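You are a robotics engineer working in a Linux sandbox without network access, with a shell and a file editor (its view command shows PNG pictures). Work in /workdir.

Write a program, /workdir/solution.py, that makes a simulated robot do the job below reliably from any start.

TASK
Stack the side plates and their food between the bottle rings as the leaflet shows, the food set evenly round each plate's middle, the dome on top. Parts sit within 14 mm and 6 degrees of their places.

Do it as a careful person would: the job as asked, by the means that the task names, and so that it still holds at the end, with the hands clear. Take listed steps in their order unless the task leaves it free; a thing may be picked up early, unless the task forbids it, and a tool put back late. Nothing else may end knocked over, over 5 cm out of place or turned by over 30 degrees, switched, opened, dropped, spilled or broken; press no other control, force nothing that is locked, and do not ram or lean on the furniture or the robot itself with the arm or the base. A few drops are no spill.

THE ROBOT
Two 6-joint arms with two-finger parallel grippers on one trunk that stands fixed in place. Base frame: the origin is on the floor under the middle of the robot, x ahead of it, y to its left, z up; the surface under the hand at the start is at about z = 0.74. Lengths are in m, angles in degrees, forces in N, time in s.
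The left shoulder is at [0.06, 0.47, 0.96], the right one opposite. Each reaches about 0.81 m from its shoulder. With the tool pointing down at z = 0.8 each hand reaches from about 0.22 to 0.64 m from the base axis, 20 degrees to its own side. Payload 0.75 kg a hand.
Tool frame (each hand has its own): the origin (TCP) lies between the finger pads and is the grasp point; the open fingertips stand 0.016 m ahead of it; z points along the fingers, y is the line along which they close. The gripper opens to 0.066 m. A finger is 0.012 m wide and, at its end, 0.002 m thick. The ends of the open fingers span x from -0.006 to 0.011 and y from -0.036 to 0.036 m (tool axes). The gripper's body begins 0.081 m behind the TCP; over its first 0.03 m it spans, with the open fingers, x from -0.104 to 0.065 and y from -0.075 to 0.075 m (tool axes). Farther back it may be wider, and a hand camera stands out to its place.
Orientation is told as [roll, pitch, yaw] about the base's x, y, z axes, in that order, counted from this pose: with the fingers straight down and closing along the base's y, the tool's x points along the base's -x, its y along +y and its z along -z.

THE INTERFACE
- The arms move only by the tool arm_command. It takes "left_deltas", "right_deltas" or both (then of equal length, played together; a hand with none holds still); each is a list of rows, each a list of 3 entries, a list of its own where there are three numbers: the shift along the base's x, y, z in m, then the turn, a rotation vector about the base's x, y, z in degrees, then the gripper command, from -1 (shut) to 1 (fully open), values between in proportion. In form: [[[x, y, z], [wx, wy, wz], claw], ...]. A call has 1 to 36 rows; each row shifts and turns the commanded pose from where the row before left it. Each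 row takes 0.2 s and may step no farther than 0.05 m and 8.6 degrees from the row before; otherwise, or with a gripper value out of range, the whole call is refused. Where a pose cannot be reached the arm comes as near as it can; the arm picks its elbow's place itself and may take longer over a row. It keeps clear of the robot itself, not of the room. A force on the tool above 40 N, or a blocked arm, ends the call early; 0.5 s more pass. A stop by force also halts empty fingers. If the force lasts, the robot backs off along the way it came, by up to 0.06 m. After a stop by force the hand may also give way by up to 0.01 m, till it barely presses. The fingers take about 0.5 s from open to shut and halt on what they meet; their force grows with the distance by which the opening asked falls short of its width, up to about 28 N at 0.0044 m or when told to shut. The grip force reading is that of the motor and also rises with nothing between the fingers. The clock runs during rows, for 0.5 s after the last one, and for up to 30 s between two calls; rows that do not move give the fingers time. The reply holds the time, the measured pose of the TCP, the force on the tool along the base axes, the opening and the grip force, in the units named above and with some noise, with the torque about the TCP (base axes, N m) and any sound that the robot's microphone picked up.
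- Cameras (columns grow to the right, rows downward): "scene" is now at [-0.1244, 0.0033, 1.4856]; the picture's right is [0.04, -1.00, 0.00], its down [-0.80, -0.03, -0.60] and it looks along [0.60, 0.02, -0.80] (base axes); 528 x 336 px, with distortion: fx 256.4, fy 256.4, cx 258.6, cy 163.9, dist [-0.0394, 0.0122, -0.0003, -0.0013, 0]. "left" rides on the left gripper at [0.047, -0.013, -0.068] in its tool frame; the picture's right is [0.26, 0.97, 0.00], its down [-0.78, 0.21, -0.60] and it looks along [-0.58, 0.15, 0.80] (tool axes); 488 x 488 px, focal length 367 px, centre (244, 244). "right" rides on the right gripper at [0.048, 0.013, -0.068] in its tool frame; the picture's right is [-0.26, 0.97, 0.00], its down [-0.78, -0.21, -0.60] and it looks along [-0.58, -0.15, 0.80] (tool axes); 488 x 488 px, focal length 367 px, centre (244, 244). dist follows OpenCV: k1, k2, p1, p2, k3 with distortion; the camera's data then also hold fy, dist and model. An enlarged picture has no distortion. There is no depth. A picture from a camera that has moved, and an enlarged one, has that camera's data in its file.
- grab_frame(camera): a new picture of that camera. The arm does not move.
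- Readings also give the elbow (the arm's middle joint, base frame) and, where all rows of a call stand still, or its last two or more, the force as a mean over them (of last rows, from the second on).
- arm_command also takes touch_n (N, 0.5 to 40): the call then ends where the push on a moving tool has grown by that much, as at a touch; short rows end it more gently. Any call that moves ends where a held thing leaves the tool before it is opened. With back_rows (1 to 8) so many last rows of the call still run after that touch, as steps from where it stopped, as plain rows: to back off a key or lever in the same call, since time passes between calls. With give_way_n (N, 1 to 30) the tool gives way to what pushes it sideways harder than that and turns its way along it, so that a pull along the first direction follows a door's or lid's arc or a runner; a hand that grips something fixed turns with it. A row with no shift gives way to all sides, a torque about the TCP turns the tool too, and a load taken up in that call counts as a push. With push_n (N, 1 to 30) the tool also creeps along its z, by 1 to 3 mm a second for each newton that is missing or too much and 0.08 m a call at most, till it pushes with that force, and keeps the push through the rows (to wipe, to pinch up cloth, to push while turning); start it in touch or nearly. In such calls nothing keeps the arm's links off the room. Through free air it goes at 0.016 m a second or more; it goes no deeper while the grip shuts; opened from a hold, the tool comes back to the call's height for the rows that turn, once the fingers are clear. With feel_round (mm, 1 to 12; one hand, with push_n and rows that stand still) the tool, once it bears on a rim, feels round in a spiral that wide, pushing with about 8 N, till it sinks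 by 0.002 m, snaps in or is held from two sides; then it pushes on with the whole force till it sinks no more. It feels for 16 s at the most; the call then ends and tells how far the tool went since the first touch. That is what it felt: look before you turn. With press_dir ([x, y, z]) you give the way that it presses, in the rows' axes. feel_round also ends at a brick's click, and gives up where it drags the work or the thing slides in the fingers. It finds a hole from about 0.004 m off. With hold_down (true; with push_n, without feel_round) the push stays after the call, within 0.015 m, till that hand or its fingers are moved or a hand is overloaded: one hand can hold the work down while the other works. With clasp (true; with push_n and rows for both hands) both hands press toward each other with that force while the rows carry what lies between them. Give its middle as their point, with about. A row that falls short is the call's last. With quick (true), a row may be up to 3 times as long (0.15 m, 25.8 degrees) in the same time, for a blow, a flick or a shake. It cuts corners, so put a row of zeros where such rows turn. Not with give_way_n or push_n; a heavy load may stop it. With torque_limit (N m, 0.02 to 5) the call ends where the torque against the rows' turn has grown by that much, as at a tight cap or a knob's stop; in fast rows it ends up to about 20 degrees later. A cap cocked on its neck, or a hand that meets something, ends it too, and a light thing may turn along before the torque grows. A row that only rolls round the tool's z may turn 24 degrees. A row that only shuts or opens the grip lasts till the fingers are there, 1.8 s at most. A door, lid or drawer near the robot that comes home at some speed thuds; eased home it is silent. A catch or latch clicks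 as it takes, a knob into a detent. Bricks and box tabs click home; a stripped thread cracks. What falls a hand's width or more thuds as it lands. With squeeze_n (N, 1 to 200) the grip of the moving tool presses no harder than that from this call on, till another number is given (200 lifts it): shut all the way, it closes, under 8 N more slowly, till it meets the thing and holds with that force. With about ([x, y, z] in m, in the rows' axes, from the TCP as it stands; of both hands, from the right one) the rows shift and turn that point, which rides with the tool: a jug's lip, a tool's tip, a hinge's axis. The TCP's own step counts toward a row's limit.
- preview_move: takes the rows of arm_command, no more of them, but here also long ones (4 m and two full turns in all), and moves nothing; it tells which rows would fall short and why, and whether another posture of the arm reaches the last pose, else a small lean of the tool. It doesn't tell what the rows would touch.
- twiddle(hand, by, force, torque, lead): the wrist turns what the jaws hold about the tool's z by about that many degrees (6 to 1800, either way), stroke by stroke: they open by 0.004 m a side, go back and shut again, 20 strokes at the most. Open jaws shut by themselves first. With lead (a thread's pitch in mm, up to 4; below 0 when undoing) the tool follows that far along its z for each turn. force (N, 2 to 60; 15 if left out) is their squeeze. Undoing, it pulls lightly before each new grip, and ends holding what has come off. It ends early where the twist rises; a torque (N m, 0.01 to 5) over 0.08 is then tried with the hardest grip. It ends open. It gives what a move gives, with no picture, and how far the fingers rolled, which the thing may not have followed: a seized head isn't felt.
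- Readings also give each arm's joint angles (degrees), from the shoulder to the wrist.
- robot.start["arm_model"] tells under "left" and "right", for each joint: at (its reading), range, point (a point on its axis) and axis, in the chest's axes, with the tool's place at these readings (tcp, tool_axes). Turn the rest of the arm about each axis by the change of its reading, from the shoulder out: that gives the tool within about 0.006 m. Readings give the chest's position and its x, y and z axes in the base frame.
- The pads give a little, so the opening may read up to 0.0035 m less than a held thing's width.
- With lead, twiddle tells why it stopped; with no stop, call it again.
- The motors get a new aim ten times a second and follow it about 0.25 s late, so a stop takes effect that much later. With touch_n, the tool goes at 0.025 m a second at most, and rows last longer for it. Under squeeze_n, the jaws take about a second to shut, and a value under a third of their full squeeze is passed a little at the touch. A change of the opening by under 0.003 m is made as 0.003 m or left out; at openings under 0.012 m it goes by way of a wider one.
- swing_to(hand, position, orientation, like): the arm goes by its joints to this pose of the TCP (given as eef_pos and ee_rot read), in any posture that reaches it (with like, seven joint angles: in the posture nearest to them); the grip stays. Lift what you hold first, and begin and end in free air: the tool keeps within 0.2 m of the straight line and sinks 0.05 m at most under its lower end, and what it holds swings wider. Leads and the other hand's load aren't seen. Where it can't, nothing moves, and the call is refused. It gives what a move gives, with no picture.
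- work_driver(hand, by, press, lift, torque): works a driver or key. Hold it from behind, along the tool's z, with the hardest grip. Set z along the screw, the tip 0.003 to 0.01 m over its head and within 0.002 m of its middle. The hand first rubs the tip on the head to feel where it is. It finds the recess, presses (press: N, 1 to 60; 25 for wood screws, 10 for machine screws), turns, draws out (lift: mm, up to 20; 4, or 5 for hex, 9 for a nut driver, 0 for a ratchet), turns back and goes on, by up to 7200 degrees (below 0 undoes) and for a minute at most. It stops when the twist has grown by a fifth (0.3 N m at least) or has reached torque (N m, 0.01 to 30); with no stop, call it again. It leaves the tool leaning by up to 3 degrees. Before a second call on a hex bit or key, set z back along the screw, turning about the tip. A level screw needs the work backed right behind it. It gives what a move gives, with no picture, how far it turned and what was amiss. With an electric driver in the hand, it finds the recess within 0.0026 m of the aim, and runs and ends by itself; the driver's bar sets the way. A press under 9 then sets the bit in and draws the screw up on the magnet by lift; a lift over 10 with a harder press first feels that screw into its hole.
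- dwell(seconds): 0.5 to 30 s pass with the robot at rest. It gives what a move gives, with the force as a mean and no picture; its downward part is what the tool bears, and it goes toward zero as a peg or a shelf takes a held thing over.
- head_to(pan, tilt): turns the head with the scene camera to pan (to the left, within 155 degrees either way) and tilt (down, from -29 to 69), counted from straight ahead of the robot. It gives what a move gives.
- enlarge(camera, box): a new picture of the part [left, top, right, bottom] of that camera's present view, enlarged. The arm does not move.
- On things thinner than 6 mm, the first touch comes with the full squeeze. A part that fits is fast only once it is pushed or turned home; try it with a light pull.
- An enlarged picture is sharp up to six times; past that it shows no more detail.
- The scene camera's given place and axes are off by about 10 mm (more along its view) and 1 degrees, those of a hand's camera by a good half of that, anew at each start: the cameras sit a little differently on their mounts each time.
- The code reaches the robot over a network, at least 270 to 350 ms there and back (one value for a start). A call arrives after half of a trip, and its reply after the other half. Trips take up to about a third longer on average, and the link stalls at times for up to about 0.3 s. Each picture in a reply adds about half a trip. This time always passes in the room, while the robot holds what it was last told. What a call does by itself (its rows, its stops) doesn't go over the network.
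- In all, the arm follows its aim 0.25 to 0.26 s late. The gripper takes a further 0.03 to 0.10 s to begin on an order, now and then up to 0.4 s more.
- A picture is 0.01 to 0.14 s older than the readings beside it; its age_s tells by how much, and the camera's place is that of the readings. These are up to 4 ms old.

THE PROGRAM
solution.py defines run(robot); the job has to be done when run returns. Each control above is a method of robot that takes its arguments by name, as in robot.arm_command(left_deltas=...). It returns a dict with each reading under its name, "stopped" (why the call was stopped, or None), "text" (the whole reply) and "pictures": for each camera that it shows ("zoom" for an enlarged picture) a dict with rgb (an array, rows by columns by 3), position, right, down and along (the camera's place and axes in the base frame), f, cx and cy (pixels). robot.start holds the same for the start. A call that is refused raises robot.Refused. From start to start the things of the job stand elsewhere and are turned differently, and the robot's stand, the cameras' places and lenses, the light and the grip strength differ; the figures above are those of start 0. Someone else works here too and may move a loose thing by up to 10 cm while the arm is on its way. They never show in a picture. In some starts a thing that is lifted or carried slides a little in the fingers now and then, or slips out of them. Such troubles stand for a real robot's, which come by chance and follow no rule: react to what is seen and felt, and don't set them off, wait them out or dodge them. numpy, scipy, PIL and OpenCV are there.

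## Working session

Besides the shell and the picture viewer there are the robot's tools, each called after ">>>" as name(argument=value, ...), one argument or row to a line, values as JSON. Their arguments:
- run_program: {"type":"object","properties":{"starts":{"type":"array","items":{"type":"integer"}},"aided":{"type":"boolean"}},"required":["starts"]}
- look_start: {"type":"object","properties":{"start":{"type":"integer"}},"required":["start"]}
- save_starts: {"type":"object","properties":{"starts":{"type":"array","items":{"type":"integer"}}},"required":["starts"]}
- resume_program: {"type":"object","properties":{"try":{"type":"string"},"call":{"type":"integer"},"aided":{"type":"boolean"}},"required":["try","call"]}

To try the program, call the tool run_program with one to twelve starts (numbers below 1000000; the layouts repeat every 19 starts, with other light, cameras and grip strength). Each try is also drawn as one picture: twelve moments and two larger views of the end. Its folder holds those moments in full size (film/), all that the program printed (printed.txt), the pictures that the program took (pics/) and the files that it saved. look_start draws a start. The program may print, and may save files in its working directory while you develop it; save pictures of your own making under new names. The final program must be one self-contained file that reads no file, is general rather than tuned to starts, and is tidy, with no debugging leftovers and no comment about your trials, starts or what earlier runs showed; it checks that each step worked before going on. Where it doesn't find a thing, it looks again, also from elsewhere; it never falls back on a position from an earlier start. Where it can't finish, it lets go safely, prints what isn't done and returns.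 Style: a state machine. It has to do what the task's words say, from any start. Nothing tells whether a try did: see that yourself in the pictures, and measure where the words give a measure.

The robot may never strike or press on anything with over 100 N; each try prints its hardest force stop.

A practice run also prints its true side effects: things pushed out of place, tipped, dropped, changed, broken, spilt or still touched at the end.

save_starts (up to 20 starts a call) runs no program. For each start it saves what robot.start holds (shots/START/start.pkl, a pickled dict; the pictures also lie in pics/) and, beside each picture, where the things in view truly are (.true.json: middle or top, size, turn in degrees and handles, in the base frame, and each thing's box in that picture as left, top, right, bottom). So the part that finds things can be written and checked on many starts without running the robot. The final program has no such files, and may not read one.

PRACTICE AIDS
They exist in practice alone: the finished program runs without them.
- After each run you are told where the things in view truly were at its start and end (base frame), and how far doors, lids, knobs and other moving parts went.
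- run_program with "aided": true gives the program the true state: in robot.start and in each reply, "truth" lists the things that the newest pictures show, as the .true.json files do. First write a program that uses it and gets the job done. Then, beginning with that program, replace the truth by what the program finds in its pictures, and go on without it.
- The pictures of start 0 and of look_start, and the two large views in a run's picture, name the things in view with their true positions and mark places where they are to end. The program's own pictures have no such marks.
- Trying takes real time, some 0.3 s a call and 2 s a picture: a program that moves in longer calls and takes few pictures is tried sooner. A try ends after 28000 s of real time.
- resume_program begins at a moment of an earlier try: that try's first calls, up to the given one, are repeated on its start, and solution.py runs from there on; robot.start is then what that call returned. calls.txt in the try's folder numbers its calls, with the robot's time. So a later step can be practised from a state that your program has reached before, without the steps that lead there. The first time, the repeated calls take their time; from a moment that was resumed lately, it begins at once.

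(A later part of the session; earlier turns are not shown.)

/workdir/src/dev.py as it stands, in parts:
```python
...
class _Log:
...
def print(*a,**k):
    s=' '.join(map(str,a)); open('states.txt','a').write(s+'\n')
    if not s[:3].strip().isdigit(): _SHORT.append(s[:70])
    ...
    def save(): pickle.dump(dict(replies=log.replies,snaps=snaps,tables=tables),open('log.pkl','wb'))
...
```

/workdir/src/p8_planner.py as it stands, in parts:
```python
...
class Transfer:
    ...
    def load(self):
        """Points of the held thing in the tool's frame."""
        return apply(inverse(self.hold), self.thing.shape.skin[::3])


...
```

```bash
cd /workdir; cat src/p9_job.py
```

```text
# ---------------------------------------------------------------- the job

RING_HEIGHT = 0.06
STOREY = PLATE_FLOOR + RING_HEIGHT
PLACE_TOLERANCE, TURN_TOLERANCE = 14 * MM, 6 * DEG
MOST_MOVES, MOST_TRIES, MOST_INSPECTIONS, MOST_SEARCHES, MOST_MISHAPS = 70, 10, 60, 4, 25
STRAY_REACH = 0.12
DROPS = {0: 0.0, 2 * MM: 2.0, 4 * MM: 5.0, 7 * MM: 9.0}


@dataclass(eq=False)
class Place:
    """A place in the leaflet's stack: `radius` and `bearing` count from its plate's middle."""
    shape: Shape
    storey: int
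    radius: float = 0.0
    bearing: float = 0.0
    yaw: float = 0.0
    tries: int = 0
    filled: bool = False

    def goal(self, middle):
        support = TABLE_Z + self.storey * STOREY + PLATE_FLOOR * (self.shape not in PLATES)
        spot = middle[:2] + self.radius * np.array([np.cos(self.bearing), np.sin(self.bearing)])
        return level_pose(self.shape, spot, self.yaw, support)

    def misfit(self, thing, goal):
        """How far a thing is off this place, as a share of what the task allows."""
        off = distance(thing, Thing(self.shape, goal)) / PLACE_TOLERANCE
        turned = tilt(thing.pose) if self.shape is not PEPPER else 0
        if self.shape.symmetry:
            period = 2 * np.pi / self.shape.symmetry
            turned = np.hypot(turned, wrapped(heading(thing.pose) - self.yaw, period))
        return max(off / (3 if self.shape is NAVY else 1), turned / TURN_TOLERANCE)

    def allowance(self):
        """The misfit that is let pass: little at first, more where setting it right fails."""
        return 0.9 if self.filled else min(0.4 + 0.1 * self.tries, 0.85)


def leaflet():
    def round_the_middle(shape, storey, radius, bearings, yaw):
        return [Place(shape, storey, radius, bearing * DEG, (bearing + yaw) * DEG)
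                for bearing in bearings]

    return [Place(NAVY, 0), *round_the_middle(APPLE, 0, 0.030, (330, 90, 210), 90), Place(RING, 0),
            Place(BLUE, 1), *round_the_middle(BROWNIE, 1, 0.023, (0, 180), 90), Place(RING, 1),
            Place(PATTERNED, 2), *round_the_middle(PEPPER, 2, 0.021, (0, 180), -90), Place(DOME, 2)]


class State(enum.Enum):
    START = enum.auto()
    CALIBRATE = enum.auto()
    SURVEY = enum.auto()
    DECIDE = enum.auto()
    INSPECT = enum.auto()
    SEARCH = enum.auto()
    APPROACH = enum.auto()
    GRIP = enum.auto()
    LIFT = enum.auto()
    CARRY = enum.auto()
    SET_DOWN = enum.auto()
    CHECK = enum.auto()
    RECOVER = enum.auto()
    FINISH = enum.auto()
    DONE = enum.auto()


class Job:
    """The state machine. Each state is the method of its name, and gives the next state."""

    def __init__(self, robot):
        self.body = Body(robot)
        self.scene = Scene()
        self.places = leaflet()
        self.site = None
        self.place = None
        self.move = None
        self.holding = False
        self.moves = self.inspections = self.searches = self.mishaps = 0
        self.trouble = None

    def run(self):
        """Steps through the states. A refused call or a fit that breaks down is a mishap, too."""
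        state = State.START
        while state is not State.DONE:
            try:
                state = getattr(self, state.name.lower())()
            except (Mishap, self.body.robot.Refused, ValueError, IndexError, cv2.error) as mishap:
                subject = f' ({self.move.thing.shape.name})' if self.move else ''
                print(f'{state.name.lower()}{subject}: {mishap}')
                self.mishaps += 1
                self.trouble = mishap
                state = State.DONE if state is State.FINISH else State.RECOVER

    # ---- shared steps

    def ground(self):
        if self.scene.table is None:
            return Ground(trunk_heights()).blanketed()
        return self.scene.ground(self.move.thing if self.holding else None)

    def park(self):
        for arm in self.body.arms:
            rest = pose([0.29, 0.36 * arm.side, 1.16], DOWN)
            if deviation(arm.tool, rest) > 0.04:
                self.body.travel(arm, rest, self.ground().blanketed(),
                                 margins=(0.05, 0.024, 0.012, 0.004))
            if not arm.in_step:
                self.body.take_step(arm)
            if arm.claw < 1:
                self.body.grip(arm, FULL_OPENING)

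    def table_view(self):
        tiles = [square_grid(0.25, 0.25, 1.15 * X, 0.9 * Y) + [0.53, y, TABLE_Z]
                 for y in (0.52, -0.52, 0)]
        if self.site is not None:
            tiles.append(circle(0.1, TABLE_Z) + np.r_[self.site, 0])
            tiles[-1][::2, 2] += 2.5 * STOREY
        pictures = [self.body.overview] + [self.body.scene_picture(tile) for tile in tiles]
        return self.body.hide_arms(top_view(pictures, self.body.head), 4)

    def first_look(self):
        """Forgets all, and finds the table and the things anew."""
        view = self.table_view()
        self.scene = Scene()
        self.scene.table = map_table(view)
        for thing in self.scene.discover(view):
            thing.doubtful = not is_sure(thing) or is_toppled(thing)
        self.scene.table = map_table(view, self.scene.things)
        return view

    def close_views(self, frame):
        """Views of the moved thing at this pose, from its hand's camera and from the head."""
        points = apply(frame, self.move.thing.shape.skin[::9])
        return [self.body.hand_view(self.move.arm), self.body.scene_view(points)]

    def views_from_sides(self, arm, point, count):
        ground = self.ground().blanketed()
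        return list(self.body.tour(arm, vantages(arm, point, ground, count), ground))

    def measure_hold(self):
        """Checks that the thing is in the hand, and finds how far it has swung in the fingers."""
        move, shape = self.move, self.move.thing.shape
        views = self.close_views(move.arm.tool @ inverse(move.hold))
        if not move.is_held():
            raise Mishap(f'the {shape.name} is no longer between the fingers')
        if shape in PLATES:
            move.allow_for_droop()
        squash = move.arm.opening + MM / 2 if shape is BROWNIE else move.width
        move.thing.place(fit_in_hand(shape, move.arm.tool, move.hold, squash / move.width, views))
        before, move.hold = move.hold, inverse(move.thing.pose) @ move.arm.tool
        return np.linalg.norm(twist_between(before, move.hold)[3:])

    def release_plan(self, goal):
        """The cost, tool pose and opening with which the thing, as it is held, is let go there."""
        move, ground, plans = self.move, self.ground(), []
        handling = replace(HANDLING[move.thing.shape], holds=[(move.hold, move.width, 0.0)])
        for drop, price in DROPS.items():
            costs, frames, openings = rate_holds(move.arm, handling, raised(goal, drop), ground,
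                                                 RELEASE_SPARES, [price])
            plans.append((costs[0], frames[0] @ move.hold, openings[0]))
        return min(plans, key=lambda plan: plan[0])

    def building_site(self):
        """The lowest plate's middle once it is in use, else the best place for that plate."""
        scene, navy = self.scene, self.scene.of(NAVY)[0]
        if self.places[0].filled and (np.linalg.norm(navy.centre[:2] - self.site) < 0.035
                                      or any(bears(navy, other) for other in scene.besides(navy))):
            return navy.centre[:2]
        return choose_site(self.body.arms, scene.things, scene.table)

    def next_place(self):
        """The first place that is not filled, its goal pose, and the things that are stacked.

        What stands on a plate is centred between that plate's middle and the stack's axis.
        """
        stacked, middle = [], self.site
        for _, group in itertools.groupby(self.places, lambda place: (place.shape, place.storey)):
            empty = []
            for place in group:
                goal = place.goal(self.site if place.shape in PLATES else middle)
                fitting = [thing for thing in self.scene.of(place.shape)
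                           if place.misfit(thing, goal) < place.allowance()]
                place.filled = bool(fitting)
                stacked += fitting[:1]
                empty += [] if fitting else [(place, goal)]
            if empty:
                return *empty[0], stacked
            if place.shape in PLATES:
                middle = (stacked[-1].centre[:2] + self.site) / 2
        return None, None, stacked

    def tasks(self, goal, loose):
        """Lists of (thing, goal) to choose from, the more welcome list first.

        What lies astray on the stack, or is trapped by it, comes first, from the top down.
        """
        wanted = [thing for thing in loose if thing.shape is self.place.shape]
        strays = [thing for thing in loose
                  if thing.trapped or reach_toward(thing, self.site) < 0.08]
        if not strays or self.place.shape is NAVY:
            return [[(thing, goal) for thing in wanted]]
        tops = {thing: thing.skin()[:, 2].max() for thing in strays}
        upper = [thing for thing in strays if tops[thing] > max(tops.values()) - 0.01]
        room = apply(goal, self.place.shape.skin)
        fitting = [thing for thing in upper if thing in wanted
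                   and self.scene.table.bearing(set(strays) - {thing}).gap(room, 0) > 0]
        return [[(thing, goal) for thing in fitting], [(thing, None) for thing in upper]]

    def best_move(self, tasks, without=(), keep_clear=()):
        """The best move of the first list that has one, as if the things `without` were gone."""
        scene, arms, keep_clear = self.scene, self.body.arms, [self.site, *keep_clear]
        for choice in tasks:
            move = cheapest(
                plan_move(arms, thing, goal, scene.ground(thing, *without), keep_clear)
                for thing, goal in choice
                if not any(bears(thing, other) for other in scene.besides(thing, *without)))
            if move:
                return move
        return None

    def clearing_move(self, tasks, loose, stacked):
        """A move that sets aside a thing, if need be off the stack, that blocks all the tasks."""
        blocked = [thing for thing, _ in tasks[-1]]
        points = [thing.centre for thing in blocked] + [self.site]
        near = sorted((thing for thing in loose if thing not in blocked),
                      key=lambda thing: min(reach_toward(thing, point) for point in points))[:6]
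        suspects = near + sorted(stacked, key=lambda thing: -thing.centre[2])
        for count in range(1, len(suspects) + 1):
            if self.best_move(tasks, suspects[:count]):
                for thing in blocked:
                    thing.trapped |= count > len(near)
                culprits = suspects[len(near):count] or suspects[count - 1::-1]
                return self.best_move([[(thing, None)] for thing in culprits], (), points)
        return None

    def give_up(self, trouble):
        self.trouble = trouble
        return State.FINISH

    # ---- states

    def start(self):
        """Takes the hands out of the head's sight, and faces the table."""
        self.park()
        self.body.face_table(0, 48)
        return State.CALIBRATE

    def calibrate(self):
        """Learns where the cameras and the hands truly are, from the large things on the table."""
        for rig in [self.body.head] + self.body.arms:
            rig.offset[:] = 0
        view = self.first_look()
        landmarks = [thing for thing in self.scene.things
                     if thing.shape in LANDMARKS and is_sure(thing)]
        if len(landmarks) < 3:
            raise Mishap('too few things show on the table')
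        for thing in landmarks:
            thing.place(level_pose(thing.shape, thing.centre, heading(thing.pose), TABLE_Z))
        pairs = [(view, thing) for thing in landmarks]
        adjust(pairs, {self.body.head: Head.SPREAD, **dict.fromkeys(landmarks, LEVEL)}, 8 * MM)
        for arm in self.body.arms:
            pairs += calibrate_arm(self.body, arm, landmarks, self.ground())
            self.park()
        adjust_all(self.body, pairs, 1 + 0.1 * self.mishaps)
        self.body.calibrated = True
        self.first_look()
        return State.DECIDE

    def survey(self):
        """With the hands out of the way, checks what is believed and looks for what is missing."""
        self.park()
        view = self.table_view()
        self.scene.check(view)
        for thing in self.scene.discover(view):
            thing.doubtful = thing.shape is not BOARD
        return State.DECIDE

    def decide(self):
        """Compares what stands with the leaflet, and chooses the next move."""
        scene = self.scene
        self.move = None
        if scene.doubtful():
            return State.INSPECT
        if scene.lacking():
            return State.SEARCH
        self.site = self.building_site()
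        self.place, goal, stacked = self.next_place()
        if self.place is None:
            self.trouble = None
            return State.FINISH
        if self.moves == MOST_MOVES or self.place.tries == MOST_TRIES:
            return self.give_up(f'the {self.place.shape.name} does not stay in its place')
        loose = scene.besides(*stacked, *scene.of(BOARD))
        tasks = self.tasks(goal, loose)
        self.move = self.best_move(tasks)
        if not self.move:
            for thing, _ in tasks[-1]:
                thing.doubtful = not thing.seen_close
            if scene.doubtful():
                return State.INSPECT
            self.move = self.clearing_move(tasks, loose, stacked)
        if not self.move:
            return self.give_up(f'no hand can bring the {self.place.shape.name} to its place')
        self.moves += 1
        return State.APPROACH

    def inspect(self):
        """Looks from several sides at a thing that is in doubt, and for it round about."""
        scene = self.scene
        thing = min(scene.doubtful(), key=lambda thing: (thing.shape in FOOD, thing.centre[2]))
        self.inspections += 1
        if self.inspections > MOST_INSPECTIONS:
            return self.give_up(f'the {thing.shape.name} cannot be made out')
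        views = [self.body.scene_view(thing.centre + circle(STRAY_REACH + thing.shape.radius, 0))]
        for arm in sorted(self.body.arms, key=lambda arm: -arm.side * thing.centre[1]):
            if len(views) < 3:
                views += self.views_from_sides(arm, thing.centre, 3)
                self.park()
        if is_sure(thing) and not enough_shows(thing.shape, scene.shows(thing, views)):
            thing.doubtful, thing.seen_close = False, True
        elif not scene.measure(thing, views, STRAY_REACH):
            scene.things.remove(thing)
            scene.mirages.append(thing)
        return State.SURVEY

    def search(self):
        """Looks for what is missing with the hands' cameras, and then again with the head's."""
        scene = self.scene
        self.searches += 1
        if self.searches > MOST_SEARCHES:
            return self.give_up('not found: ' + ', '.join(shape.name for shape in scene.lacking()))
        scene.mirages.clear()
        for arm in self.body.arms:
            for x, y in itertools.product((0.36, 0.58), (0.1, 0.35, 0.6)):
                point = np.array([x, y * arm.side, TABLE_Z])
                for view in self.views_from_sides(arm, point, 1) if scene.lacking() else []:
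                    for thing in scene.discover(view):
                        thing.doubtful = True
                        if not is_sure(thing):
                            scene.things.remove(thing)
            self.park()
        return State.SURVEY

    def approach(self):
        """Hovers over the thing and looks, till it lies where the grasp was planned for."""
        body, scene, arm, thing = self.body, self.scene, self.move.arm, self.move.thing
        for _ in range(4):
            hover = backed(self.move.start @ self.move.hold, HOVER)
            body.travel(arm, hover, scene.ground())
            body.settle(arm, hover, 3 * MM)
            before = thing.pose
            if not scene.measure(thing, self.close_views(before)):
                raise Mishap(f'the {thing.shape.name} is not where it was seen')
            change = twist_between(before, thing.pose)
            self.move.start = thing.pose @ inverse(before) @ self.move.start
            if np.linalg.norm(change[:3]) < 4 * MM and np.linalg.norm(change[3:]) < 6 * DEG:
                scene.check(self.table_view(), thing)
                if scene.doubtful():
                    self.move = None
                return State.GRIP if self.move else State.SURVEY
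            plan = Pickup(arm, thing, scene.ground(thing)).transfer(self.move.goal)
            if not np.isfinite(plan.cost):
                break
            self.move = plan
        raise Mishap(f'there is no sure grasp on the {thing.shape.name}')

    def grip(self):
        """Goes down round the thing, shuts the fingers, and checks their opening."""
        body, move, arm = self.body, self.move, self.move.arm
        grasp = move.start @ move.hold
        body.grip(arm, move.opening)
        body.settle(arm, backed(grasp, 0.035), 2 * MM)
        body.descend(arm, grasp)
        move.hold = inverse(move.start) @ arm.tool
        body.grip(arm, 0, squeeze_n=HANDLING[move.thing.shape].squeeze)
        if not move.is_held():
            raise Mishap(f'the fingers did not close on the {move.thing.shape.name}')
        move.width = max(move.width, arm.opening)
        self.holding = True
        return State.LIFT

    def lift(self):
        """Raises the thing a little, and checks that it has come along."""
        arm, shape = self.move.arm, self.move.thing.shape
        off_prop = self.move.start[:3, 2] * [0.04, 0.04, 0] * is_propped(self.move.thing)
        self.body.slide(arm, shifted(arm.tool, 0.03 * Z + off_prop))
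        if self.measure_hold() > (6 + self.mishaps / 2) * DEG and shape in PLATES:
            raise Mishap(f'the {shape.name} hangs loosely in the fingers')
        return State.CARRY

    def carry(self):
        """Brings the thing over its goal, and looks there how it lies in the hand."""
        body, move, arm = self.body, self.move, self.move.arm
        for _ in range(4):
            cost, tool, _ = self.release_plan(move.goal)
            if not np.isfinite(cost):
                break
            hover = raised(tool, 0.035)
            body.travel(arm, hover, self.ground(), move.load(), HANDLING[move.thing.shape].pace)
            body.settle(arm, hover, 2.5 * MM)
            self.measure_hold()
            cost, corrected, _ = self.release_plan(move.goal)
            change = twist_between(tool, corrected)
            if np.isfinite(cost) and np.abs(change / np.r_[[6 * MM] * 3, [5 * DEG] * 3]).max() < 1:
                return State.SET_DOWN
        raise Mishap(f'the {move.thing.shape.name} cannot be set down as it is held')

    def set_down(self):
        """Lowers the thing onto its goal, lets go, and draws the hand back."""
        body, move, arm = self.body, self.move, self.move.arm
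        _, tool, opening = self.release_plan(move.goal)
        body.settle(arm, raised(tool, 0.028), 2.5 * MM)
        body.descend(arm, raised(tool, 5 * MM))
        body.slide(arm, raised(tool, -0.5 * MM), free=False)
        body.grip(arm, opening)
        self.holding = False
        self.place.tries += move.thing.shape is self.place.shape
        move.thing.place(arm.tool @ inverse(move.hold))
        move.thing.doubtful, move.thing.trapped, move.thing.usual_misfit = True, False, 0.0
        body.slide(arm, backed(arm.tool, HOVER), free=False)
        return State.CHECK

    def check(self):
        """Measures where the thing, and all that lies by it, has come to rest."""
        scene, moved = self.scene, self.move.thing
        self.body.grip(self.move.arm, FULL_OPENING)
        views = self.close_views(moved.pose)
        scene.measure(moved, views)
        for thing in scene.besides(moved, *scene.of(BOARD)):
            if distance(thing, moved) < 0.08 and scene.shows(thing, views[:1]) > 0.8:
                scene.measure(thing, views)
        scene.mirages.clear()
        self.move = None
        return State.SURVEY

    def recover(self):
        """Gets the hand clear; what it still holds goes down on the nearest free spot."""
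        if self.mishaps > MOST_MISHAPS:
            return State.FINISH
        if self.move:
            self.move.arm.failed_grasps.append(self.move.start @ self.move.hold)
        if self.holding and self.move.is_held() and self.move.rescues < 2:
            return self.rescue()
        self.let_go()
        return State.SURVEY if self.body.calibrated else State.START

    def rescue(self):
        """Gives the held thing a new goal: back where it lay, or a free spot near by."""
        move = self.move
        move.rescues += 1
        self.body.slide(move.arm, raised(move.arm.tool, 0.01), free=False)
        self.measure_hold()
        shape, frame, spots = move.thing.shape, move.thing.pose, [move.start]
        for axes in [np.eye(3), frame[:3, :3]] if is_askew(move.thing) else [np.eye(3)]:
            spots += free_spots(shape, self.ground(), [self.site], [move.arm.shoulder], axes)
        move.goal = min(spots, key=lambda spot: self.release_plan(spot)[0]
                        + 10 * np.linalg.norm((spot - frame)[:3, 3]))
        return State.CARRY

    def let_go(self):
        """Opens the hand, as low down as it can be, and draws it back."""
        move, self.move = self.move, None
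        if move is None:
            return
        arm, thing = move.arm, move.thing
        if self.holding:
            self.holding = False
            ground, frame = self.scene.ground(thing), arm.tool @ inverse(move.hold)
            fall = np.clip(ground.gap(apply(frame, thing.shape.skin), 0), 0, frame[2, 3] - TABLE_Z)
            thing.place(raised(frame, -fall))
            thing.doubtful = True
            if move.is_held():
                room = ground.gap(apply(arm.tool, tool_skin(arm.opening)), 2 * MM)
                sink = max(min(fall, room) - 3 * MM, 0)
                self.body.slide(arm, raised(arm.tool, -sink), free=False)
        self.body.grip(arm, max(arm.opening, move.width + 12 * MM))
        self.body.slide(arm, backed(arm.tool, HOVER), free=False)

    def finish(self):
        """Tells what is done, and leaves the hands empty and clear."""
        if self.trouble is None:
            print('The stack is complete.')
        else:
            left = itertools.dropwhile(lambda place: place.filled, self.places)
            names = ', '.join(place.shape.name for place in left) or 'the last check'
            print(f'Not done ({self.trouble}). Still open: {names}.')
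        self.let_go()
        self.park()
        return State.DONE


def run(robot):
    Job(robot).run()
```

```bash
cd /workdir; ls runs/025_start113 runs/025_start113/film; ls runs/025_start113/pics | wc -l; ls runs/025_start113/pics | grep -E "^(29[0-9]|30[0-9])_" | grep png; python3 - <<'E'
import pickle,numpy as np
np.set_printoptions(precision=3,suppress=True)
L=pickle.load(open('runs/025_start113/log.pkl','rb'))
for i in range(290,312):
    r=L['replies'][i]; print(i,r['call'],[ (u['name'][:10],np.round(u['centre'],3).tolist(),u['tilt']) for u in (r.get('truth') or []) if 'brown' in u['name']], r.get('sound') or ('thud' in r.get('text','')))
E
```

```text
runs/025_start113:
calls.txt
film
film.png
log.pkl
pics
printed.txt
solution.py
states.txt

runs/025_start113/film:
00_0s.png
01_49s.png
02_89s.png
03_136s.png
04_224s.png
05_311s.png
06_430s.png
07_602s.png
08_851s.png
09_1002s.png
10_1181s.png
11_1335s.png
460
291_zoom.png
292_zoom.png
293_zoom.png
294_zoom.png
295_zoom.png
298_right.png
300_right.png
303_right.png
305_zoom.png
307_zoom.png
308_zoom.png
309_zoom.png
290 arm_command [('brownie', [0.305, -0.144, 0.762], 20), ('brownie', [0.474, -0.437, 0.753], 180)] False
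291 arm_command [('brownie', [0.305, -0.144, 0.762], 20), ('brownie', [0.474, -0.437, 0.753], 180)] False
292 arm_command [('brownie', [0.305, -0.145, 0.762], 20), ('brownie', [0.474, -0.437, 0.753], 180)] False
293 arm_command [('brownie', [0.304, -0.146, 0.79], 20), ('brownie', [0.474, -0.437, 0.753], 180)] False
294 grab_frame [('brownie', [0.304, -0.146, 0.79], 20), ('brownie', [0.474, -0.437, 0.753], 180)] False
295 enlarge [('brownie', [0.304, -0.146, 0.791], 20), ('brownie', [0.474, -0.437, 0.753], 180)] False
296 arm_command [('brownie', [0.342, -0.173, 0.814], 18), ('brownie', [0.474, -0.437, 0.753], 180)] False
297 arm_command [('brownie', [0.343, -0.174, 0.858], 18), ('brownie', [0.474, -0.437, 0.753], 180)] False
298 arm_command [('brownie', [0.337, -0.17, 0.863], 72), ('brownie', [0.474, -0.437, 0.753], 180)] False
299 arm_command [('brownie', [0.068, -0.164, 0.066], 74), ('brownie', [0.474, -0.437, 0.753], 180)] True
300 arm_command [('brownie', [0.057, -0.197, 0.059], 180), ('brownie', [0.474, -0.437, 0.753], 180)] False
301 arm_command [('brownie', [0.057, -0.197, 0.059], 180), ('brownie', [0.474, -0.437, 0.753], 180)] False
302 arm_command [('brownie', [0.057, -0.197, 0.059], 180), ('brownie', [0.474, -0.437, 0.753], 180)] False
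303 arm_command [('brownie', [0.057, -0.197, 0.059], 180), ('brownie', [0.474, -0.437, 0.753], 180)] False
304 arm_command [] False
305 arm_command [('brownie', [0.057, -0.197, 0.059], 180), ('brownie', [0.474, -0.437, 0.753], 180)] False
306 enlarge [('brownie', [0.057, -0.197, 0.059], 180), ('brownie', [0.474, -0.437, 0.753], 180)] False
307 enlarge [('brownie', [0.057, -0.197, 0.059], 180), ('brownie', [0.474, -0.437, 0.753], 180)] False
308 enlarge [('brownie', [0.057, -0.197, 0.059], 180), ('brownie', [0.474, -0.437, 0.753], 180)] False
309 enlarge [('brownie', [0.057, -0.197, 0.059], 180), ('brownie', [0.474, -0.437, 0.753], 180)] False
310 enlarge [('brownie', [0.057, -0.197, 0.059], 180), ('brownie', [0.474, -0.437, 0.753], 180)] False
311 arm_command [('brownie', [0.057, -0.197, 0.059], 180), ('brownie', [0.474, -0.437, 0.753], 180)] False
```

```bash
cd /workdir; sed -n '/decide.*brownie/,$p' runs/025_start118/states.txt | cut -c1-170 | head -70
```

```text
 42 c239 decide   right brownie cost 0.4 w45/61 to [ 49.5 -45.   82.5] tilt 0>0 [1s]
 43 c239 approach brow(2 0 0 y0 t0/0) open 66.0 s0.87 [1s]
 44 c247 grip     brow(2 -1 0 y-1 t0/0) open 40.4 F[ 3.  5. -0.] [0s]
 45 c255 lift     brow(2 -1 1 y-1 t0/0) open 39.7 F[-1. -0. -5.] [0s]
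 46 c258 carry    brow(111 -98 36 y4 t0/23) open 0.0 F[ 4.  4. -4.] [0s]
carry (brownie): INJECTED drop at [ 47. -26.  91.]
 47 c265 recover  brow(-91 -26 2 y-2 t62/0) open 56.8 [0s]
 48 c267 survey  navy(1 -0 0 y0 t0/0) n=14 ?brow(-91 -26 2 y-2 t62/0) [1s]
 49 c273 decide   [0s]
 50 c273 inspect  brow(-91 -26 2 y-2 t62/0) -> brow(2 -1 -0 y7 t0/0) s0.67  [7s]
 51 c283 survey  navy(1 -0 0 y0 t0/0) n=14  [1s]
 52 c287 decide   right brownie cost 0.9 w34/50 to [ 49.5 -45.   82.5] tilt 0>0 [1s]
 53 c287 approach brow(2 -1 -0 y7 t0/0) open 65.8 s0.55 [1s]
approach (brownie): the brownie is not where it was seen
 54 c291 recover  brow(2 -1 -0 y7 t0/0) open 65.8 [0s]
 55 c293 survey  navy(1 -0 0 y0 t0/0) n=14 ?brow(2 -1 -0 y7 t0/0) [1s]
 56 c299 decide   [0s]
 57 c299 inspect  brow(2 -1 -0 y7 t0/0) -> brow(3 -1 -0 y5 t0/0) s0.65  [8s]
 58 c308 survey  navy(1 -0 0 y0 t0/0) n=14  [1s]
 59 c312 decide   right brownie cost 1.0 w45/61 to [ 49.5 -45.   82.5] tilt 0>0 [1s]
 60 c312 approach brow(3 -1 -0 y5 t0/0) open 65.8 s0.51 [1s]
approach (brownie): the brownie is not where it was seen
 61 c316 recover  brow(3 -1 -0 y5 t0/0) open 65.8 [0s]
 62 c318 survey  navy(1 -0 0 y0 t0/0) n=14 ?brow(3 -1 -0 y5 t0/0) [1s]
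 63 c324 decide   [0s]
 64 c324 inspect  brow(3 -1 -0 y5 t0/0) -> brow(2 -1 -0 y-0 t0/0) s0.64  [8s]
 65 c334 survey  navy(1 -0 0 y0 t0/0) n=14  [1s]
 66 c338 decide   right brownie cost 1.0 w45/61 to [ 49.5 -45.   82.5] tilt 0>0 [1s]
 67 c338 approach brow(2 -1 -0 y-0 t0/0) open 65.8 s0.51 [1s]
approach (brownie): the brownie is not where it was seen
 68 c343 recover  brow(2 -1 -0 y-0 t0/0) open 65.8 [0s]
 69 c345 survey  navy(1 -0 0 y0 t0/0) n=14 ?brow(2 -1 -0 y-0 t0/0) [1s]
 70 c351 decide   [0s]
 71 c351 inspect  brow(2 -1 -0 y-0 t0/0) -> brow(2 -1 -0 y4 t0/0) s0.63  [7s]
 72 c359 survey  navy(1 -0 0 y0 t0/0) n=14  [1s]
 73 c363 decide   right brownie cost 1.0 w34/50 to [ 49.5 -45.   82.5] tilt 0>0 [1s]
 74 c363 approach brow(2 -1 0 y-0 t0/0) open 65.8 s0.62 [1s]
 75 c371 grip     brow(4 -0 0 y-0 t0/0) open 29.6 F[-15.  -7.   2.] [0s]
 76 c379 lift     brow(2 -1 -0 y-0 t1/1) open 29.5 F[ 3.  3. -6.] [0s]
 77 c382 carry    brow(43 33 15 y-63 t1/80) open 0.8 F[-1.  0. -2.] [0s]
carry (brownie): INJECTED drop at [ 57. -31.  88.]
 78 c388 recover  brow(40 -32 3 y-64 t59/80) open 46.1 [0s]
 79 c390 survey  navy(1 -0 0 y0 t0/0) n=14 ?brow(40 -32 3 y-64 t59/80) [1s]
 80 c397 decide   [0s]
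 81 c397 inspect  brow(40 -32 3 y-64 t59/80) -> brow(2 1 0 y2 t86/80) s0.72  [7s]
 82 c405 survey  navy(1 -0 0 y0 t0/0) n=14  [1s]
 83 c409 decide   right brownie cost 1.3 w45/61 to [ 49.5 -45.   82.5] tilt 24>0 [16s]
 84 c409 approach brow(1 0 -1 y-1 t22/23) open 66.0 s0.80 [1s]
 85 c418 grip     brow(2 -2 0 y0 t22/21) open 40.5 F[-2. -3.  2.] [0s]
 86 c422 lift     brow(3 -1 -0 y0 t22/21) open 40.4 F[ 0.  1. -5.] [0s]
 87 c425 carry    brow(1 -0 3 y0 t0/0) open 40.3 F[10.  0. -1.] [0s]
 88 c429 set_down brow(1 -1 1 y-1 t1/0) open 57.3 goal-err brow(-2 -0 0 y-1 t0/0) F[-1.  0. -6.] [0s]
 89 c436 check    brow(1 -0 1 y-1 t0/0) open 66.0 s0.92 goal-err brow(-2 -0 0 y-1 t0/0) [0s]
 90 c439 survey  navy(1 -0 0 y0 t0/0) n=14  [1s]
 91 c444 decide   right brownie cost 12.3 w55/66 to [ 51.3 -10.7  76.1] tilt 86>27 [15s]
 92 c444 approach brow(3 1 -0 y-1 t87/80) open 66.0 s0.67 [1s]
 93 c452 grip     brow(3 1 -0 y0 t87/79) open 49.8 F[-5. -4.  1.] [0s]
 94 c457 lift     brow(-3 -7 -6 y9 t87/46) open 40.6 F[1. 0. 0.] [0s]
lift (brownie): stopped in row 4 (right hand): the held thing left the tool; the commanded pose is now the measured one
 95 c458 recover  brow(-2 -6 12 y10 t88/47) open 40.6 [10s]
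 96 c461 carry    brow(4 -6 13 y10 t88/47) open 40.6 F[2. 0. 3.] [1s]
 97 c466 set_down brow(3 -3 3 y16 t88/0) open 66.0 goal-err brow(7 -1 7 y16 t88/0) F[10.  7. -5.] [0s]
 98 c472 check    brow(2 0 0 y0 t0/0) open 66.0 s0.77 goal-err brow(7 -1 7 y16 t88/0) [1s]
 99 c475 survey  navy(1 -0 0 y0 t0/0) n=14  [1s]
100 c481 decide   right brownie cost 1.0 w45/61 to [ 44.9 -45.   82.5] tilt 0>0 [0s]
101 c481 approach brow(2 0 0 y0 t0/0) open 66.0 s0.80 [1s]
102 c489 grip     brow(4 0 0 y0 t0/0) open 40.1 F[8. 5. 0.] [0s]
103 c496 lift     brow(2 0 0 y-0 t1/1) open 40.0 F[-0. -0. -6.] [0s]
104 c499 carry    brow(1 -0 1 y-0 t0/1) open 40.0 F[1. 1. 2.] [0s]
105 c503 set_down brow(-0 -1 -2 y-0 t1/0) open 57.1 goal-err brow(3 -0 0 y0 t0/0) F[-0.  0. -5.] [0s]
```

```bash
cd /workdir; sed -n '/decide.*brownie/,$p' runs/025_start112/states.txt | cut -c1-170 | head -50; diff <(cat src_023/p*.py) <(cat src/p*.py) | head -300
```

```text
 34 c210 decide   right brownie cost 0.4 w34/50 to [ 56.2 -61.8  82.5] tilt 0>0 [0s]
 35 c210 approach brow(-2 1 0 y-1 t0/0) open 65.9 s0.79 [1s]
 36 c218 grip     brow(-2 1 0 y0 t0/0) open 29.2 F[-0. -2.  1.] [0s]
 37 c223 lift     brow(-1 2 -0 y0 t0/0) open 29.2 F[-0. -0. -6.] [0s]
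 38 c226 carry    brow(32 50 41 y30 t0/180) open 0.0 F[ 3.  4. -6.] [0s]
carry (brownie): INJECTED drop at [ 44. -31.  88.]
 39 c233 recover  brow(70 -1 12 y8 t70/180) open 45.9 [0s]
 40 c235 survey  navy(-2 -0 0 y0 t0/0) n=14 ?brow(70 -1 12 y8 t70/180) [1s]
 41 c242 decide   [0s]
 42 c242 inspect  brow(70 -1 12 y8 t70/180) -> brow(-2 1 0 y1 t0/180) s0.70  [6s]
 43 c252 survey  navy(-2 -0 0 y0 t0/0) n=14  [1s]
 44 c256 decide   right brownie cost 0.4 w45/61 to [ 56.2 -61.8  82.5] tilt 0>0 [0s]
 45 c256 approach brow(-1 1 0 y0 t0/0) open 65.9 s0.81 [1s]
 46 c264 grip     brow(-1 1 0 y0 t0/0) open 40.0 F[ 0. -0. -0.] [0s]
 47 c269 lift     brow(-0 -1 31 y-0 t0/0) open 40.0 F[-1.  1. -7.] [0s]
 48 c272 carry    brow(-0 -1 31 y-0 t0/0) open 0.0 F[ 3.  4. -5.] [0s]
carry (brownie): INJECTED drop at [ 37. -18.  88.]
 49 c279 recover  brow(45 -40 21 y-16 t70/0) open 57.0 [0s]
 50 c281 survey  navy(-2 -0 0 y0 t0/0) n=14 ?brow(45 -40 21 y-16 t70/0) [1s]
 51 c287 decide   [0s]
 52 c287 inspect  brow(45 -40 21 y-16 t70/0) -> brow(77 -60 0 y32 t0/0) s0.78  [7s]
 53 c297 survey  navy(-2 -0 0 y0 t0/0) n=14 brow(77 -60 0 y32 t0/0) [1s]
 54 c301 decide   right brownie cost 0.4 w34/50 to [ 56.2 -61.8  82.5] tilt 0>0 [0s]
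 55 c301 approach brow(76 -59 0 y33 t0/0) open 65.9 s0.83 [1s]
 56 c309 grip     brow(76 -59 0 y33 t0/0) open 29.2 F[0. 0. 3.] [0s]
 57 c313 lift     brow(76 -61 27 y33 t0/0) open 29.2 F[ 1.  1. -5.] [0s]
 58 c316 carry    brow(187 -309 107 y-66 t0/180) open 29.2 F[-5.  1.  0.] [0s]
 59 c319 set_down brow(188 -307 71 y-66 t0/180) open 46.2 goal-err brow(188 -308 72 y-66 t0/180) F[-1. -0. -5.] [0s]
 60 c325 check    brow(189 -307 72 y-66 t0/180) open 65.9 s0.90 goal-err brow(188 -308 72 y-66 t0/180) [0s]
 61 c328 survey  navy(-2 -0 0 y0 t0/0) n=14 brow(189 -307 72 y-66 t0/180) [1s]
 62 c333 decide   right brownie cost 2.0 w34/50 to [ 51.6 -61.8  82.5] tilt 0>0 [0s]
 63 c333 approach brow(-2 1 -0 y0 t180/180) open 65.9 s0.71 [1s]
approach (brownie): there is no sure grasp on the brownie
 64 c337 recover  brow(-2 1 -0 y0 t180/180) open 65.9 [0s]
 65 c339 survey  navy(-2 -0 0 y0 t0/0) n=14 brow(189 -307 72 y-66 t0/180) [1s]
 66 c345 decide   right brownie cost 15.7 w45/51 to [ 47.3 -23.5  76. ] tilt 180>108 [13s]
 67 c345 approach brow(-3 1 0 y0 t180/180) open 65.9 s0.71 [1s]
 68 c353 grip     brow(-3 1 0 y0 t180/180) open 39.2 F[0. 2. 2.] [0s]
 69 c358 lift     brow(-2 -0 -1 y-0 t179/180) open 38.9 F[ 7.  6. -6.] [0s]
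 70 c361 carry    brow(0 -0 0 y-0 t108/108) open 38.9 F[ 8.  7. -6.] [0s]
 71 c364 set_down brow(3 -1 3 y-1 t108/90) open 57.0 goal-err brow(2 -2 3 y-1 t108/90) F[ 6.  6. -6.] [0s]
 72 c369 check    brow(-1 1 -0 y0 t90/90) open 65.9 s0.82 goal-err brow(2 -2 3 y-1 t108/90) [0s]
 73 c372 survey  navy(-2 -0 0 y0 t0/0) n=14  [1s]
 74 c377 decide   right brownie cost 8.6 w45/61 to [ 50.5 -28.3  75.9] tilt 90>27 [18s]
 75 c377 approach brow(-2 1 0 y0 t90/90) open 65.9 s0.81 [1s]
 76 c385 grip     brow(-1 3 0 y0 t90/90) open 40.3 F[-3. -1. -1.] [0s]
 77 c391 lift     brow(-1 1 -1 y1 t91/91) open 38.9 F[ 7.  3. -5.] [0s]
 78 c394 carry    brow(0 1 1 y0 t27/27) open 38.9 F[ 2.  3. -1.] [0s]
 79 c398 set_down brow(-5 2 6 y-1 t27/0) open 57.0 goal-err brow(-6 2 6 y-1 t27/0) F[ 6.  4. -7.] [0s]
 80 c404 check    brow(0 1 -0 y-0 t0/0) open 65.9 s0.74 goal-err brow(-6 2 6 y-1 t27/0) [0s]
321,322c321,322
<     `topples` are the turns to the other ways in which it can lie, and `twin` turns it over
<     onto a like face. It is clear below `opaque`.
---
>     `topples` are the turns to the other ways in which it can lie; `lookalikes` are further ones
>     that give no new outline. `twin` turns it over onto a like face. It is clear below `opaque`.
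331a332
>     lookalikes: tuple = ()
395c396,397
<                  Hull('brown', np.vstack(outlines)), (np.pi / 2 * X, np.pi / 2 * Y))
---
>                  Hull('brown', np.vstack(outlines)), (np.pi / 2 * X, np.pi / 2 * Y),
>                  turn(np.pi * X), lookalikes=(-np.pi / 2 * X, -np.pi / 2 * Y, np.pi * X))
429a432
>         self.last_sighted = None
915c918,919
<     return max((0 * X, *shape.topples), key=lambda topple: frame[2, :3] @ rotation(topple)[2])
---
>     return max((0 * X, *shape.topples, *shape.lookalikes),
>                key=lambda topple: frame[2, :3] @ rotation(topple)[2])
972,973c976,996
< def likelier_twin(fit, before):
<     """Of the poses that look alike, the one that is more upright and less turned from before."""
---
> def crust_on_top(views, frame):
>     """From -1 to 1, how surely a brownie so posed has smooth crust above and coarse crumb below."""
>     along, across = np.meshgrid(span(18.5 * MM, 0.5 * MM), span(13 * MM, 0.5 * MM))
>     votes = []
>     for view, side in itertools.product(views, (1, -1)):
>         face = apply(frame, np.outer(along, X) + np.outer(across, Y) + side * BROWNIE.rest * Z)
>         frontal = facing(view, face, side * frame[:3, 2]).mean()
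>         if frontal > 0.35 and view.sees(face).mean() > 0.98:
>             patch = sample(np.float32(view.rgb), view.project(face).reshape(*along.shape, 2))
>             shade = np.log(patch[..., 0] + patch[..., 1] + 10)
>             grain = cv2.GaussianBlur(shade, (0, 0), 1.5) - cv2.GaussianBlur(shade, (0, 0), 4)
>             votes.append(side * (min(3.6, 6.2 * frontal) - 150 * np.median(np.abs(grain))))
>     return np.clip(votes or [0], -1, 1).mean()
> 
> 
> def likelier_twin(fit, before, views):
>     """Of the poses with one outline, the one that is right way up and less turned from before."""
>     def likelihood(frame):
>         right_way_up = crust_on_top(views, frame) if fit.shape is BROWNIE else frame[2, 2]
>         return right_way_up + (frame * before)[:3, :3].sum() / 8
> 
975c998
<     return max(twins, key=lambda frame: frame[2, 2] + (frame * before)[:3, :3].sum() / 8)
---
>     return max(twins, key=likelihood)
1209c1232,1233
<             thing.place(likelier_twin(fit, thing.pose))
---
>             thing.place(likelier_twin(fit, thing.pose, views))
>         thing.last_sighted = None
1219a1244,1254
>             elif thing.shape in PLATES and fit.score > 0.7 and fit.visible > 0.85:
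>                 self.follow_creep(thing, fit.centre)
> 
>     def follow_creep(self, plate, sighted):
>         """Shifts a plate, and what it bears, as far as it has crept since its last sighting."""
>         if plate.last_sighted is not None:
>             creep = (sighted - plate.last_sighted) * [1, 1, 0]
>             for thing in [plate] + [other for other in self.besides(plate) if bears(plate, other)]:
>                 thing.place(shifted(thing.pose, creep))
>                 thing.last_sighted = None
>         plate.last_sighted = sighted
1269,1270c1304,1307
< def within_limits(joints):
<     return ((joints > JOINT_LOW - 3 * DEG) & (joints < JOINT_HIGH + 3 * DEG)).all(-1)
---
> def within_limits(arm, joints):
>     """Whether the angles are all in range, or hardly farther out of it than the arm is now."""
>     low, high = np.minimum(JOINT_LOW, arm.joints), np.maximum(JOINT_HIGH, arm.joints)
>     return ((joints > low - 3 * DEG) & (joints < high + 3 * DEG)).all()
1328c1365
<     if not within_limits(arm.joints_for(goal)):
---
>     if not within_limits(arm, arm.joints_for(goal)):
1339c1376
<             if (np.isfinite(price) and within_limits(joints[9:]).all()
---
>             if (np.isfinite(price) and within_limits(arm, joints[9:])
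1904c1941
<     """The axes of a toppled piece when it is tipped back so far that it will drop flat."""
---
>     """The axes of a toppled piece when tipped back so far that it drops on its next face."""
1907c1944,1945
<     rest = 0.3 * np.linalg.norm(topple_of(thing.shape, thing.pose))
---
>     whole = np.linalg.norm(topple_of(thing.shape, thing.pose))
>     rest = whole * (0.6 if whole > 170 * DEG else 0.3)
2035c2073,2074
<                 print(f'{state.name.lower()}: {mishap}')
---
>                 subject = f' ({self.move.thing.shape.name})' if self.move else ''
>                 print(f'{state.name.lower()}{subject}: {mishap}')
2118c2157,2160
<         """The first place that is not filled, its goal pose, and the things that are stacked."""
---
>         """The first place that is not filled, its goal pose, and the things that are stacked.
> 
>         What stands on a plate is centred between that plate's middle and the stack's axis.
>         """
2132c2174
<                 middle = stacked[-1].centre
---
>                 middle = (stacked[-1].centre[:2] + self.site) / 2
```

```bash
cd /workdir; python3 - <<'E'
import pickle,numpy as np
np.set_printoptions(precision=3,suppress=True)
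L=pickle.load(open('runs/025_start112/log.pkl','rb'))
for i in list(range(266,282))+list(range(305,334,3))+[len(L['replies'])-2]:
    r=L['replies'][i]; print(i,r['call'],len(r.get('truth') or []),[ (u['name'][:14],np.round(u['centre'],3).tolist(),u['tilt']) for u in (r.get('truth') or []) if 'brown' in u['name']], ('thud' in r.get('text','')))
E
ls runs/025_start112/pics | grep png | grep -E "^3[23]" | tr '\n' ' '; ls runs/025_start118/pics | grep png | grep -E "^(28|29)" | tr '\n' ' '
```

```text
266 arm_command 0 [] False
267 arm_command 0 [] False
268 arm_command 0 [] False
269 arm_command 0 [] False
270 arm_command 0 [] False
271 grab_frame 0 [] False
272 enlarge 0 [] False
273 arm_command 0 [] False
274 arm_command 0 [] False
275 arm_command 0 [] False
276 arm_command 0 [] False
277 arm_command 0 [] False
278 arm_command 0 [] False
279 arm_command 0 [] False
280 arm_command 0 [] False
281 arm_command 0 [] False
305 enlarge 0 [] False
308 enlarge 0 [] False
311 arm_command 0 [] False
314 arm_command 0 [] False
317 arm_command 0 [] False
320 arm_command 0 [] False
323 arm_command 0 [] False
326 arm_command 0 [] False
329 arm_command 0 [] False
332 enlarge 0 [] False
444 enlarge 13 [('brownie', [0.564, -0.617, 0.825], 0), ('brownie', [0.516, -0.618, 0.825], 0)] False
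325_zoom.png 326_zoom.png 328_zoom.png 329_zoom.png 330_zoom.png 332_right.png 335_right.png 339_right.png 280_zoom.png 281_zoom.png 282_zoom.png 283_zoom.png 294_right.png 295_zoom.png 
```

```bash
cd /workdir; cat mont.py; python3 - <<'E'
from PIL import Image
a=Image.open('runs/025_start118/pics/294_right.png'); b=Image.open('runs/025_start118/pics/295_zoom.png')
m=Image.new('RGB',(a.width+b.width,max(a.height,b.height))); m.paste(a,(0,0)); m.paste(b,(a.width,0)); m.save('v/m118.png'); print(m.size)
E
```

```text
import pickle,sys,numpy as np,cv2
def mont(ims,n,out,size=None,labels=None):
    if size: ims=[cv2.resize(i,size,interpolation=cv2.INTER_AREA) for i in ims]
    H=max(i.shape[0] for i in ims);W=max(i.shape[1] for i in ims)
    M=np.zeros(((len(ims)+n-1)//n*H,n*W,3),np.uint8)
    for k,i in enumerate(ims):
        i=i.copy(); cv2.putText(i,str(labels[k] if labels else k),(4,18),0,0.6,(255,255,0),2)
        M[k//n*H:k//n*H+i.shape[0],k%n*W:k%n*W+i.shape[1]]=i
    cv2.imwrite(out,M[...,::-1])
if __name__=='__main__':
    L=pickle.load(open(sys.argv[1],'rb')); idx=eval(sys.argv[2]); n=int(sys.argv[3])
    sz=(int(sys.argv[4]),)*2 if len(sys.argv)>4 else None
    mont([L[i]['pic']['rgb'] for i in idx],n,'v/o.png',sz,list(idx))
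(1016, 488)
```

View /workdir/v/m118.png

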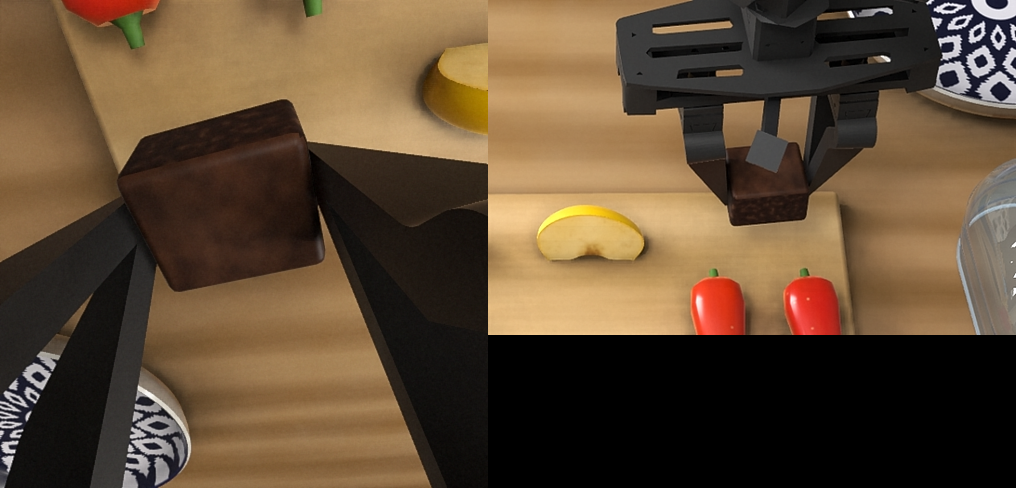

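```bash
cd /workdir; cat rp.py; grep -n "def fit_" -A12 src/p4_vision.py | head -120; grep -n "def measure" -A32 src/p5_survey.py; grep -n "def is_sure" -A8 src/p*.py
```

```text
"offline replay of a logged state"
from lib import *
import zlib
SH={s.name:s for s in PLATES+FOOD+[RING,DOME,BOARD]}
class Replay:
    class Refused(Exception): pass
    def __init__(s,d):
        s.d=d if '/' in d else glob.glob(f'/workdir/runs/{d}')[0]; L=pickle.load(open(s.d+'/log.pkl','rb')); s.replies,s.snaps,s.tables=L['replies'],L['snaps'],L['tables']; s.i=1; s.start=s.get(0)
    def get(s,i):
        if not hasattr(s,'files'):
            F=sorted(glob.glob(s.d+'/pics/*.png'),key=lambda f:int(os.path.basename(f).split('_')[0]))[3:]
            s.files=dict(zip([k for k,r in enumerate(s.replies) if k and r['pictures']],F))
        r=dict(s.replies[i]); r['pictures']={c:{**p,'n':i+1,'rgb':cv2.imread(s.files[i] if i else f"{s.d}/pics/000_{c}.png")[...,::-1]} for c,p in r['pictures'].items()}
        if r.get('truth'): s.truth=r['truth']
        return r
    def pic(s,name):
        while s.replies[s.i]['call']!=name:
            if 'left_width' in s.replies[s.i]: s.body.read(s.replies[s.i])
            s.i+=1
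        s.i+=1; return s.get(s.i-1)
    def grab_frame(s,**k): return s.pic('grab_frame')
    def enlarge(s,**k): return s.pic('enlarge')
    def arm_command(s,**k):
        if s.i<len(s.replies) and s.replies[s.i]['call'] in('arm_command','head_to','swing_to'): s.i+=1
        return next(r for r in s.replies[:s.i][::-1] if 'left_width' in r)
    head_to=swing_to=arm_command
    def job(s,k):
        n=copy.deepcopy(s.snaps[k]); j=Job(s); b=s.body=j.body; s.i=n['call']; s.truth=n['truth']
        for a,v in zip(b.arms,n['arms']): vars(a).update(v)
        b.head.offset=n['head']; b.calibrated=n['calibrated']
        if n['overview']: b.overview=s.get(n['overview']-1)['pictures']['zoom']
        T=j.scene.things=[Thing(SH[a],p) for a,p in n['things']]
        for t,f in zip(T,n.get('flags',[])): t.doubtful,t.seen_close,t.usual_misfit,t.trapped=(*f,False)[:4]
        if n.get('place') is not None: j.place=j.places[n['place']]
        if n['table']: j.scene.table=Ground(np.frombuffer(zlib.decompress(s.tables[n['table']]),np.float32).reshape(MAP_SHAPE).clip(trunk_heights()))
        j.site,j.holding=n['site'],n['holding']
        for p,(a,f) in zip(j.places,n['places']): p.tries,p.filled=a,f
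        m=n['move']
        if m: j.move=Transfer(**{**{k:v for k,v in m.items() if k in Transfer.__dataclass_fields__},'arm':b.arms[m['arm']],'thing':T[m['thing']] if isinstance(m['thing'],int) else Thing(SH[m['thing'][0]],m['thing'][1])})
        return j
    def err(s,t):
        c=[u for u in s.truth if shape_of(u['name']) is t.shape]
        if not c: return None
        u=min(c,key=lambda u:np.linalg.norm(u['centre']-t.centre))
        return np.r_[(t.centre-u['centre'])/MM,wrapped(heading(t.pose)-u['yaw']*DEG,2*np.pi/t.shape.symmetry)/DEG if t.shape.symmetry else 0,tilt(t.pose)/DEG,u['tilt']].round(1)
463:    def measure(self, thing, views, reach=0.0):
464-        """Fits a thing anew in close views: as it is believed to lie, else within `reach`."""
465-        views, ground = self.views_of(thing, views), self.under(thing)
466-        alike = [other for other in self.besides(thing) if not other.doubtful
467-                 and (other.shape is thing.shape or {other.shape, thing.shape} <= {*PLATES})]
468-        fits = [best_rest(thing.shape, thing.pose, views, ground)]
469-        fits[0].merit += 0.02
470-        if best_apart(fits, alike).merit < (0.82 if reach else 0.62):
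471-            fits.append(locate(thing.shape, thing.centre, views, ground, reach, alike))
472-        if best_apart(fits, alike).merit < 0.65 and reach and thing.shape not in FOOD:
473-            fits.append(locate(thing.shape, thing.centre, views, self.table, reach, alike, True))
474-        fit = best_apart(fits, alike)
475-        if fit.score > 0.4:
476-            judge(reconciled(views, fit), fit)
477-        thing.score, thing.seen_close, thing.doubtful = fit.score, is_sure(fit), not is_sure(fit)
478-        if is_sure(fit):
479-            thing.usual_misfit *= displacement(thing, fit) < 5 * MM
480-            thing.place(likelier_twin(fit, thing.pose, views))
481-        thing.last_sighted = None
482-        return is_sure(fit)
483-
484-    def check(self, view, *without):
485-        """Casts doubt on each thing that no longer shows where it is believed to be."""
486-        for thing in self.besides(*without, *self.of(BOARD)):
487-            fit = fitted(thing.shape, thing.pose, self.views_of(thing, [view]), NUDGED, 4 * MM)
488-            misfit = max(displacement(thing, fit) / (6 * MM),
489-                         (1 - fit.score) / (1 - 0.8 * SURE[thing.shape]))
490-            if enough_shows(thing.shape, fit.visible) and misfit > max(1, thing.usual_misfit + 0.3):
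491-                thing.doubtful, thing.usual_misfit = True, misfit
492-            elif thing.shape in PLATES and fit.score > 0.7 and fit.visible > 0.85:
493-                self.follow_creep(thing, fit.centre)
494-
495-    def follow_creep(self, plate, sighted):
src/p5_survey.py:253:def is_sure(thing):
src/p5_survey.py-254-    return thing.score > SURE[thing.shape] and enough_shows(thing.shape, thing.visible)
src/p5_survey.py-255-
src/p5_survey.py-256-
src/p5_survey.py-257-def distance(thing, other):
src/p5_survey.py-258-    return np.linalg.norm(thing.centre - other.centre)
src/p5_survey.py-259-
src/p5_survey.py-260-
src/p5_survey.py-261-def displacement(thing, other):
```

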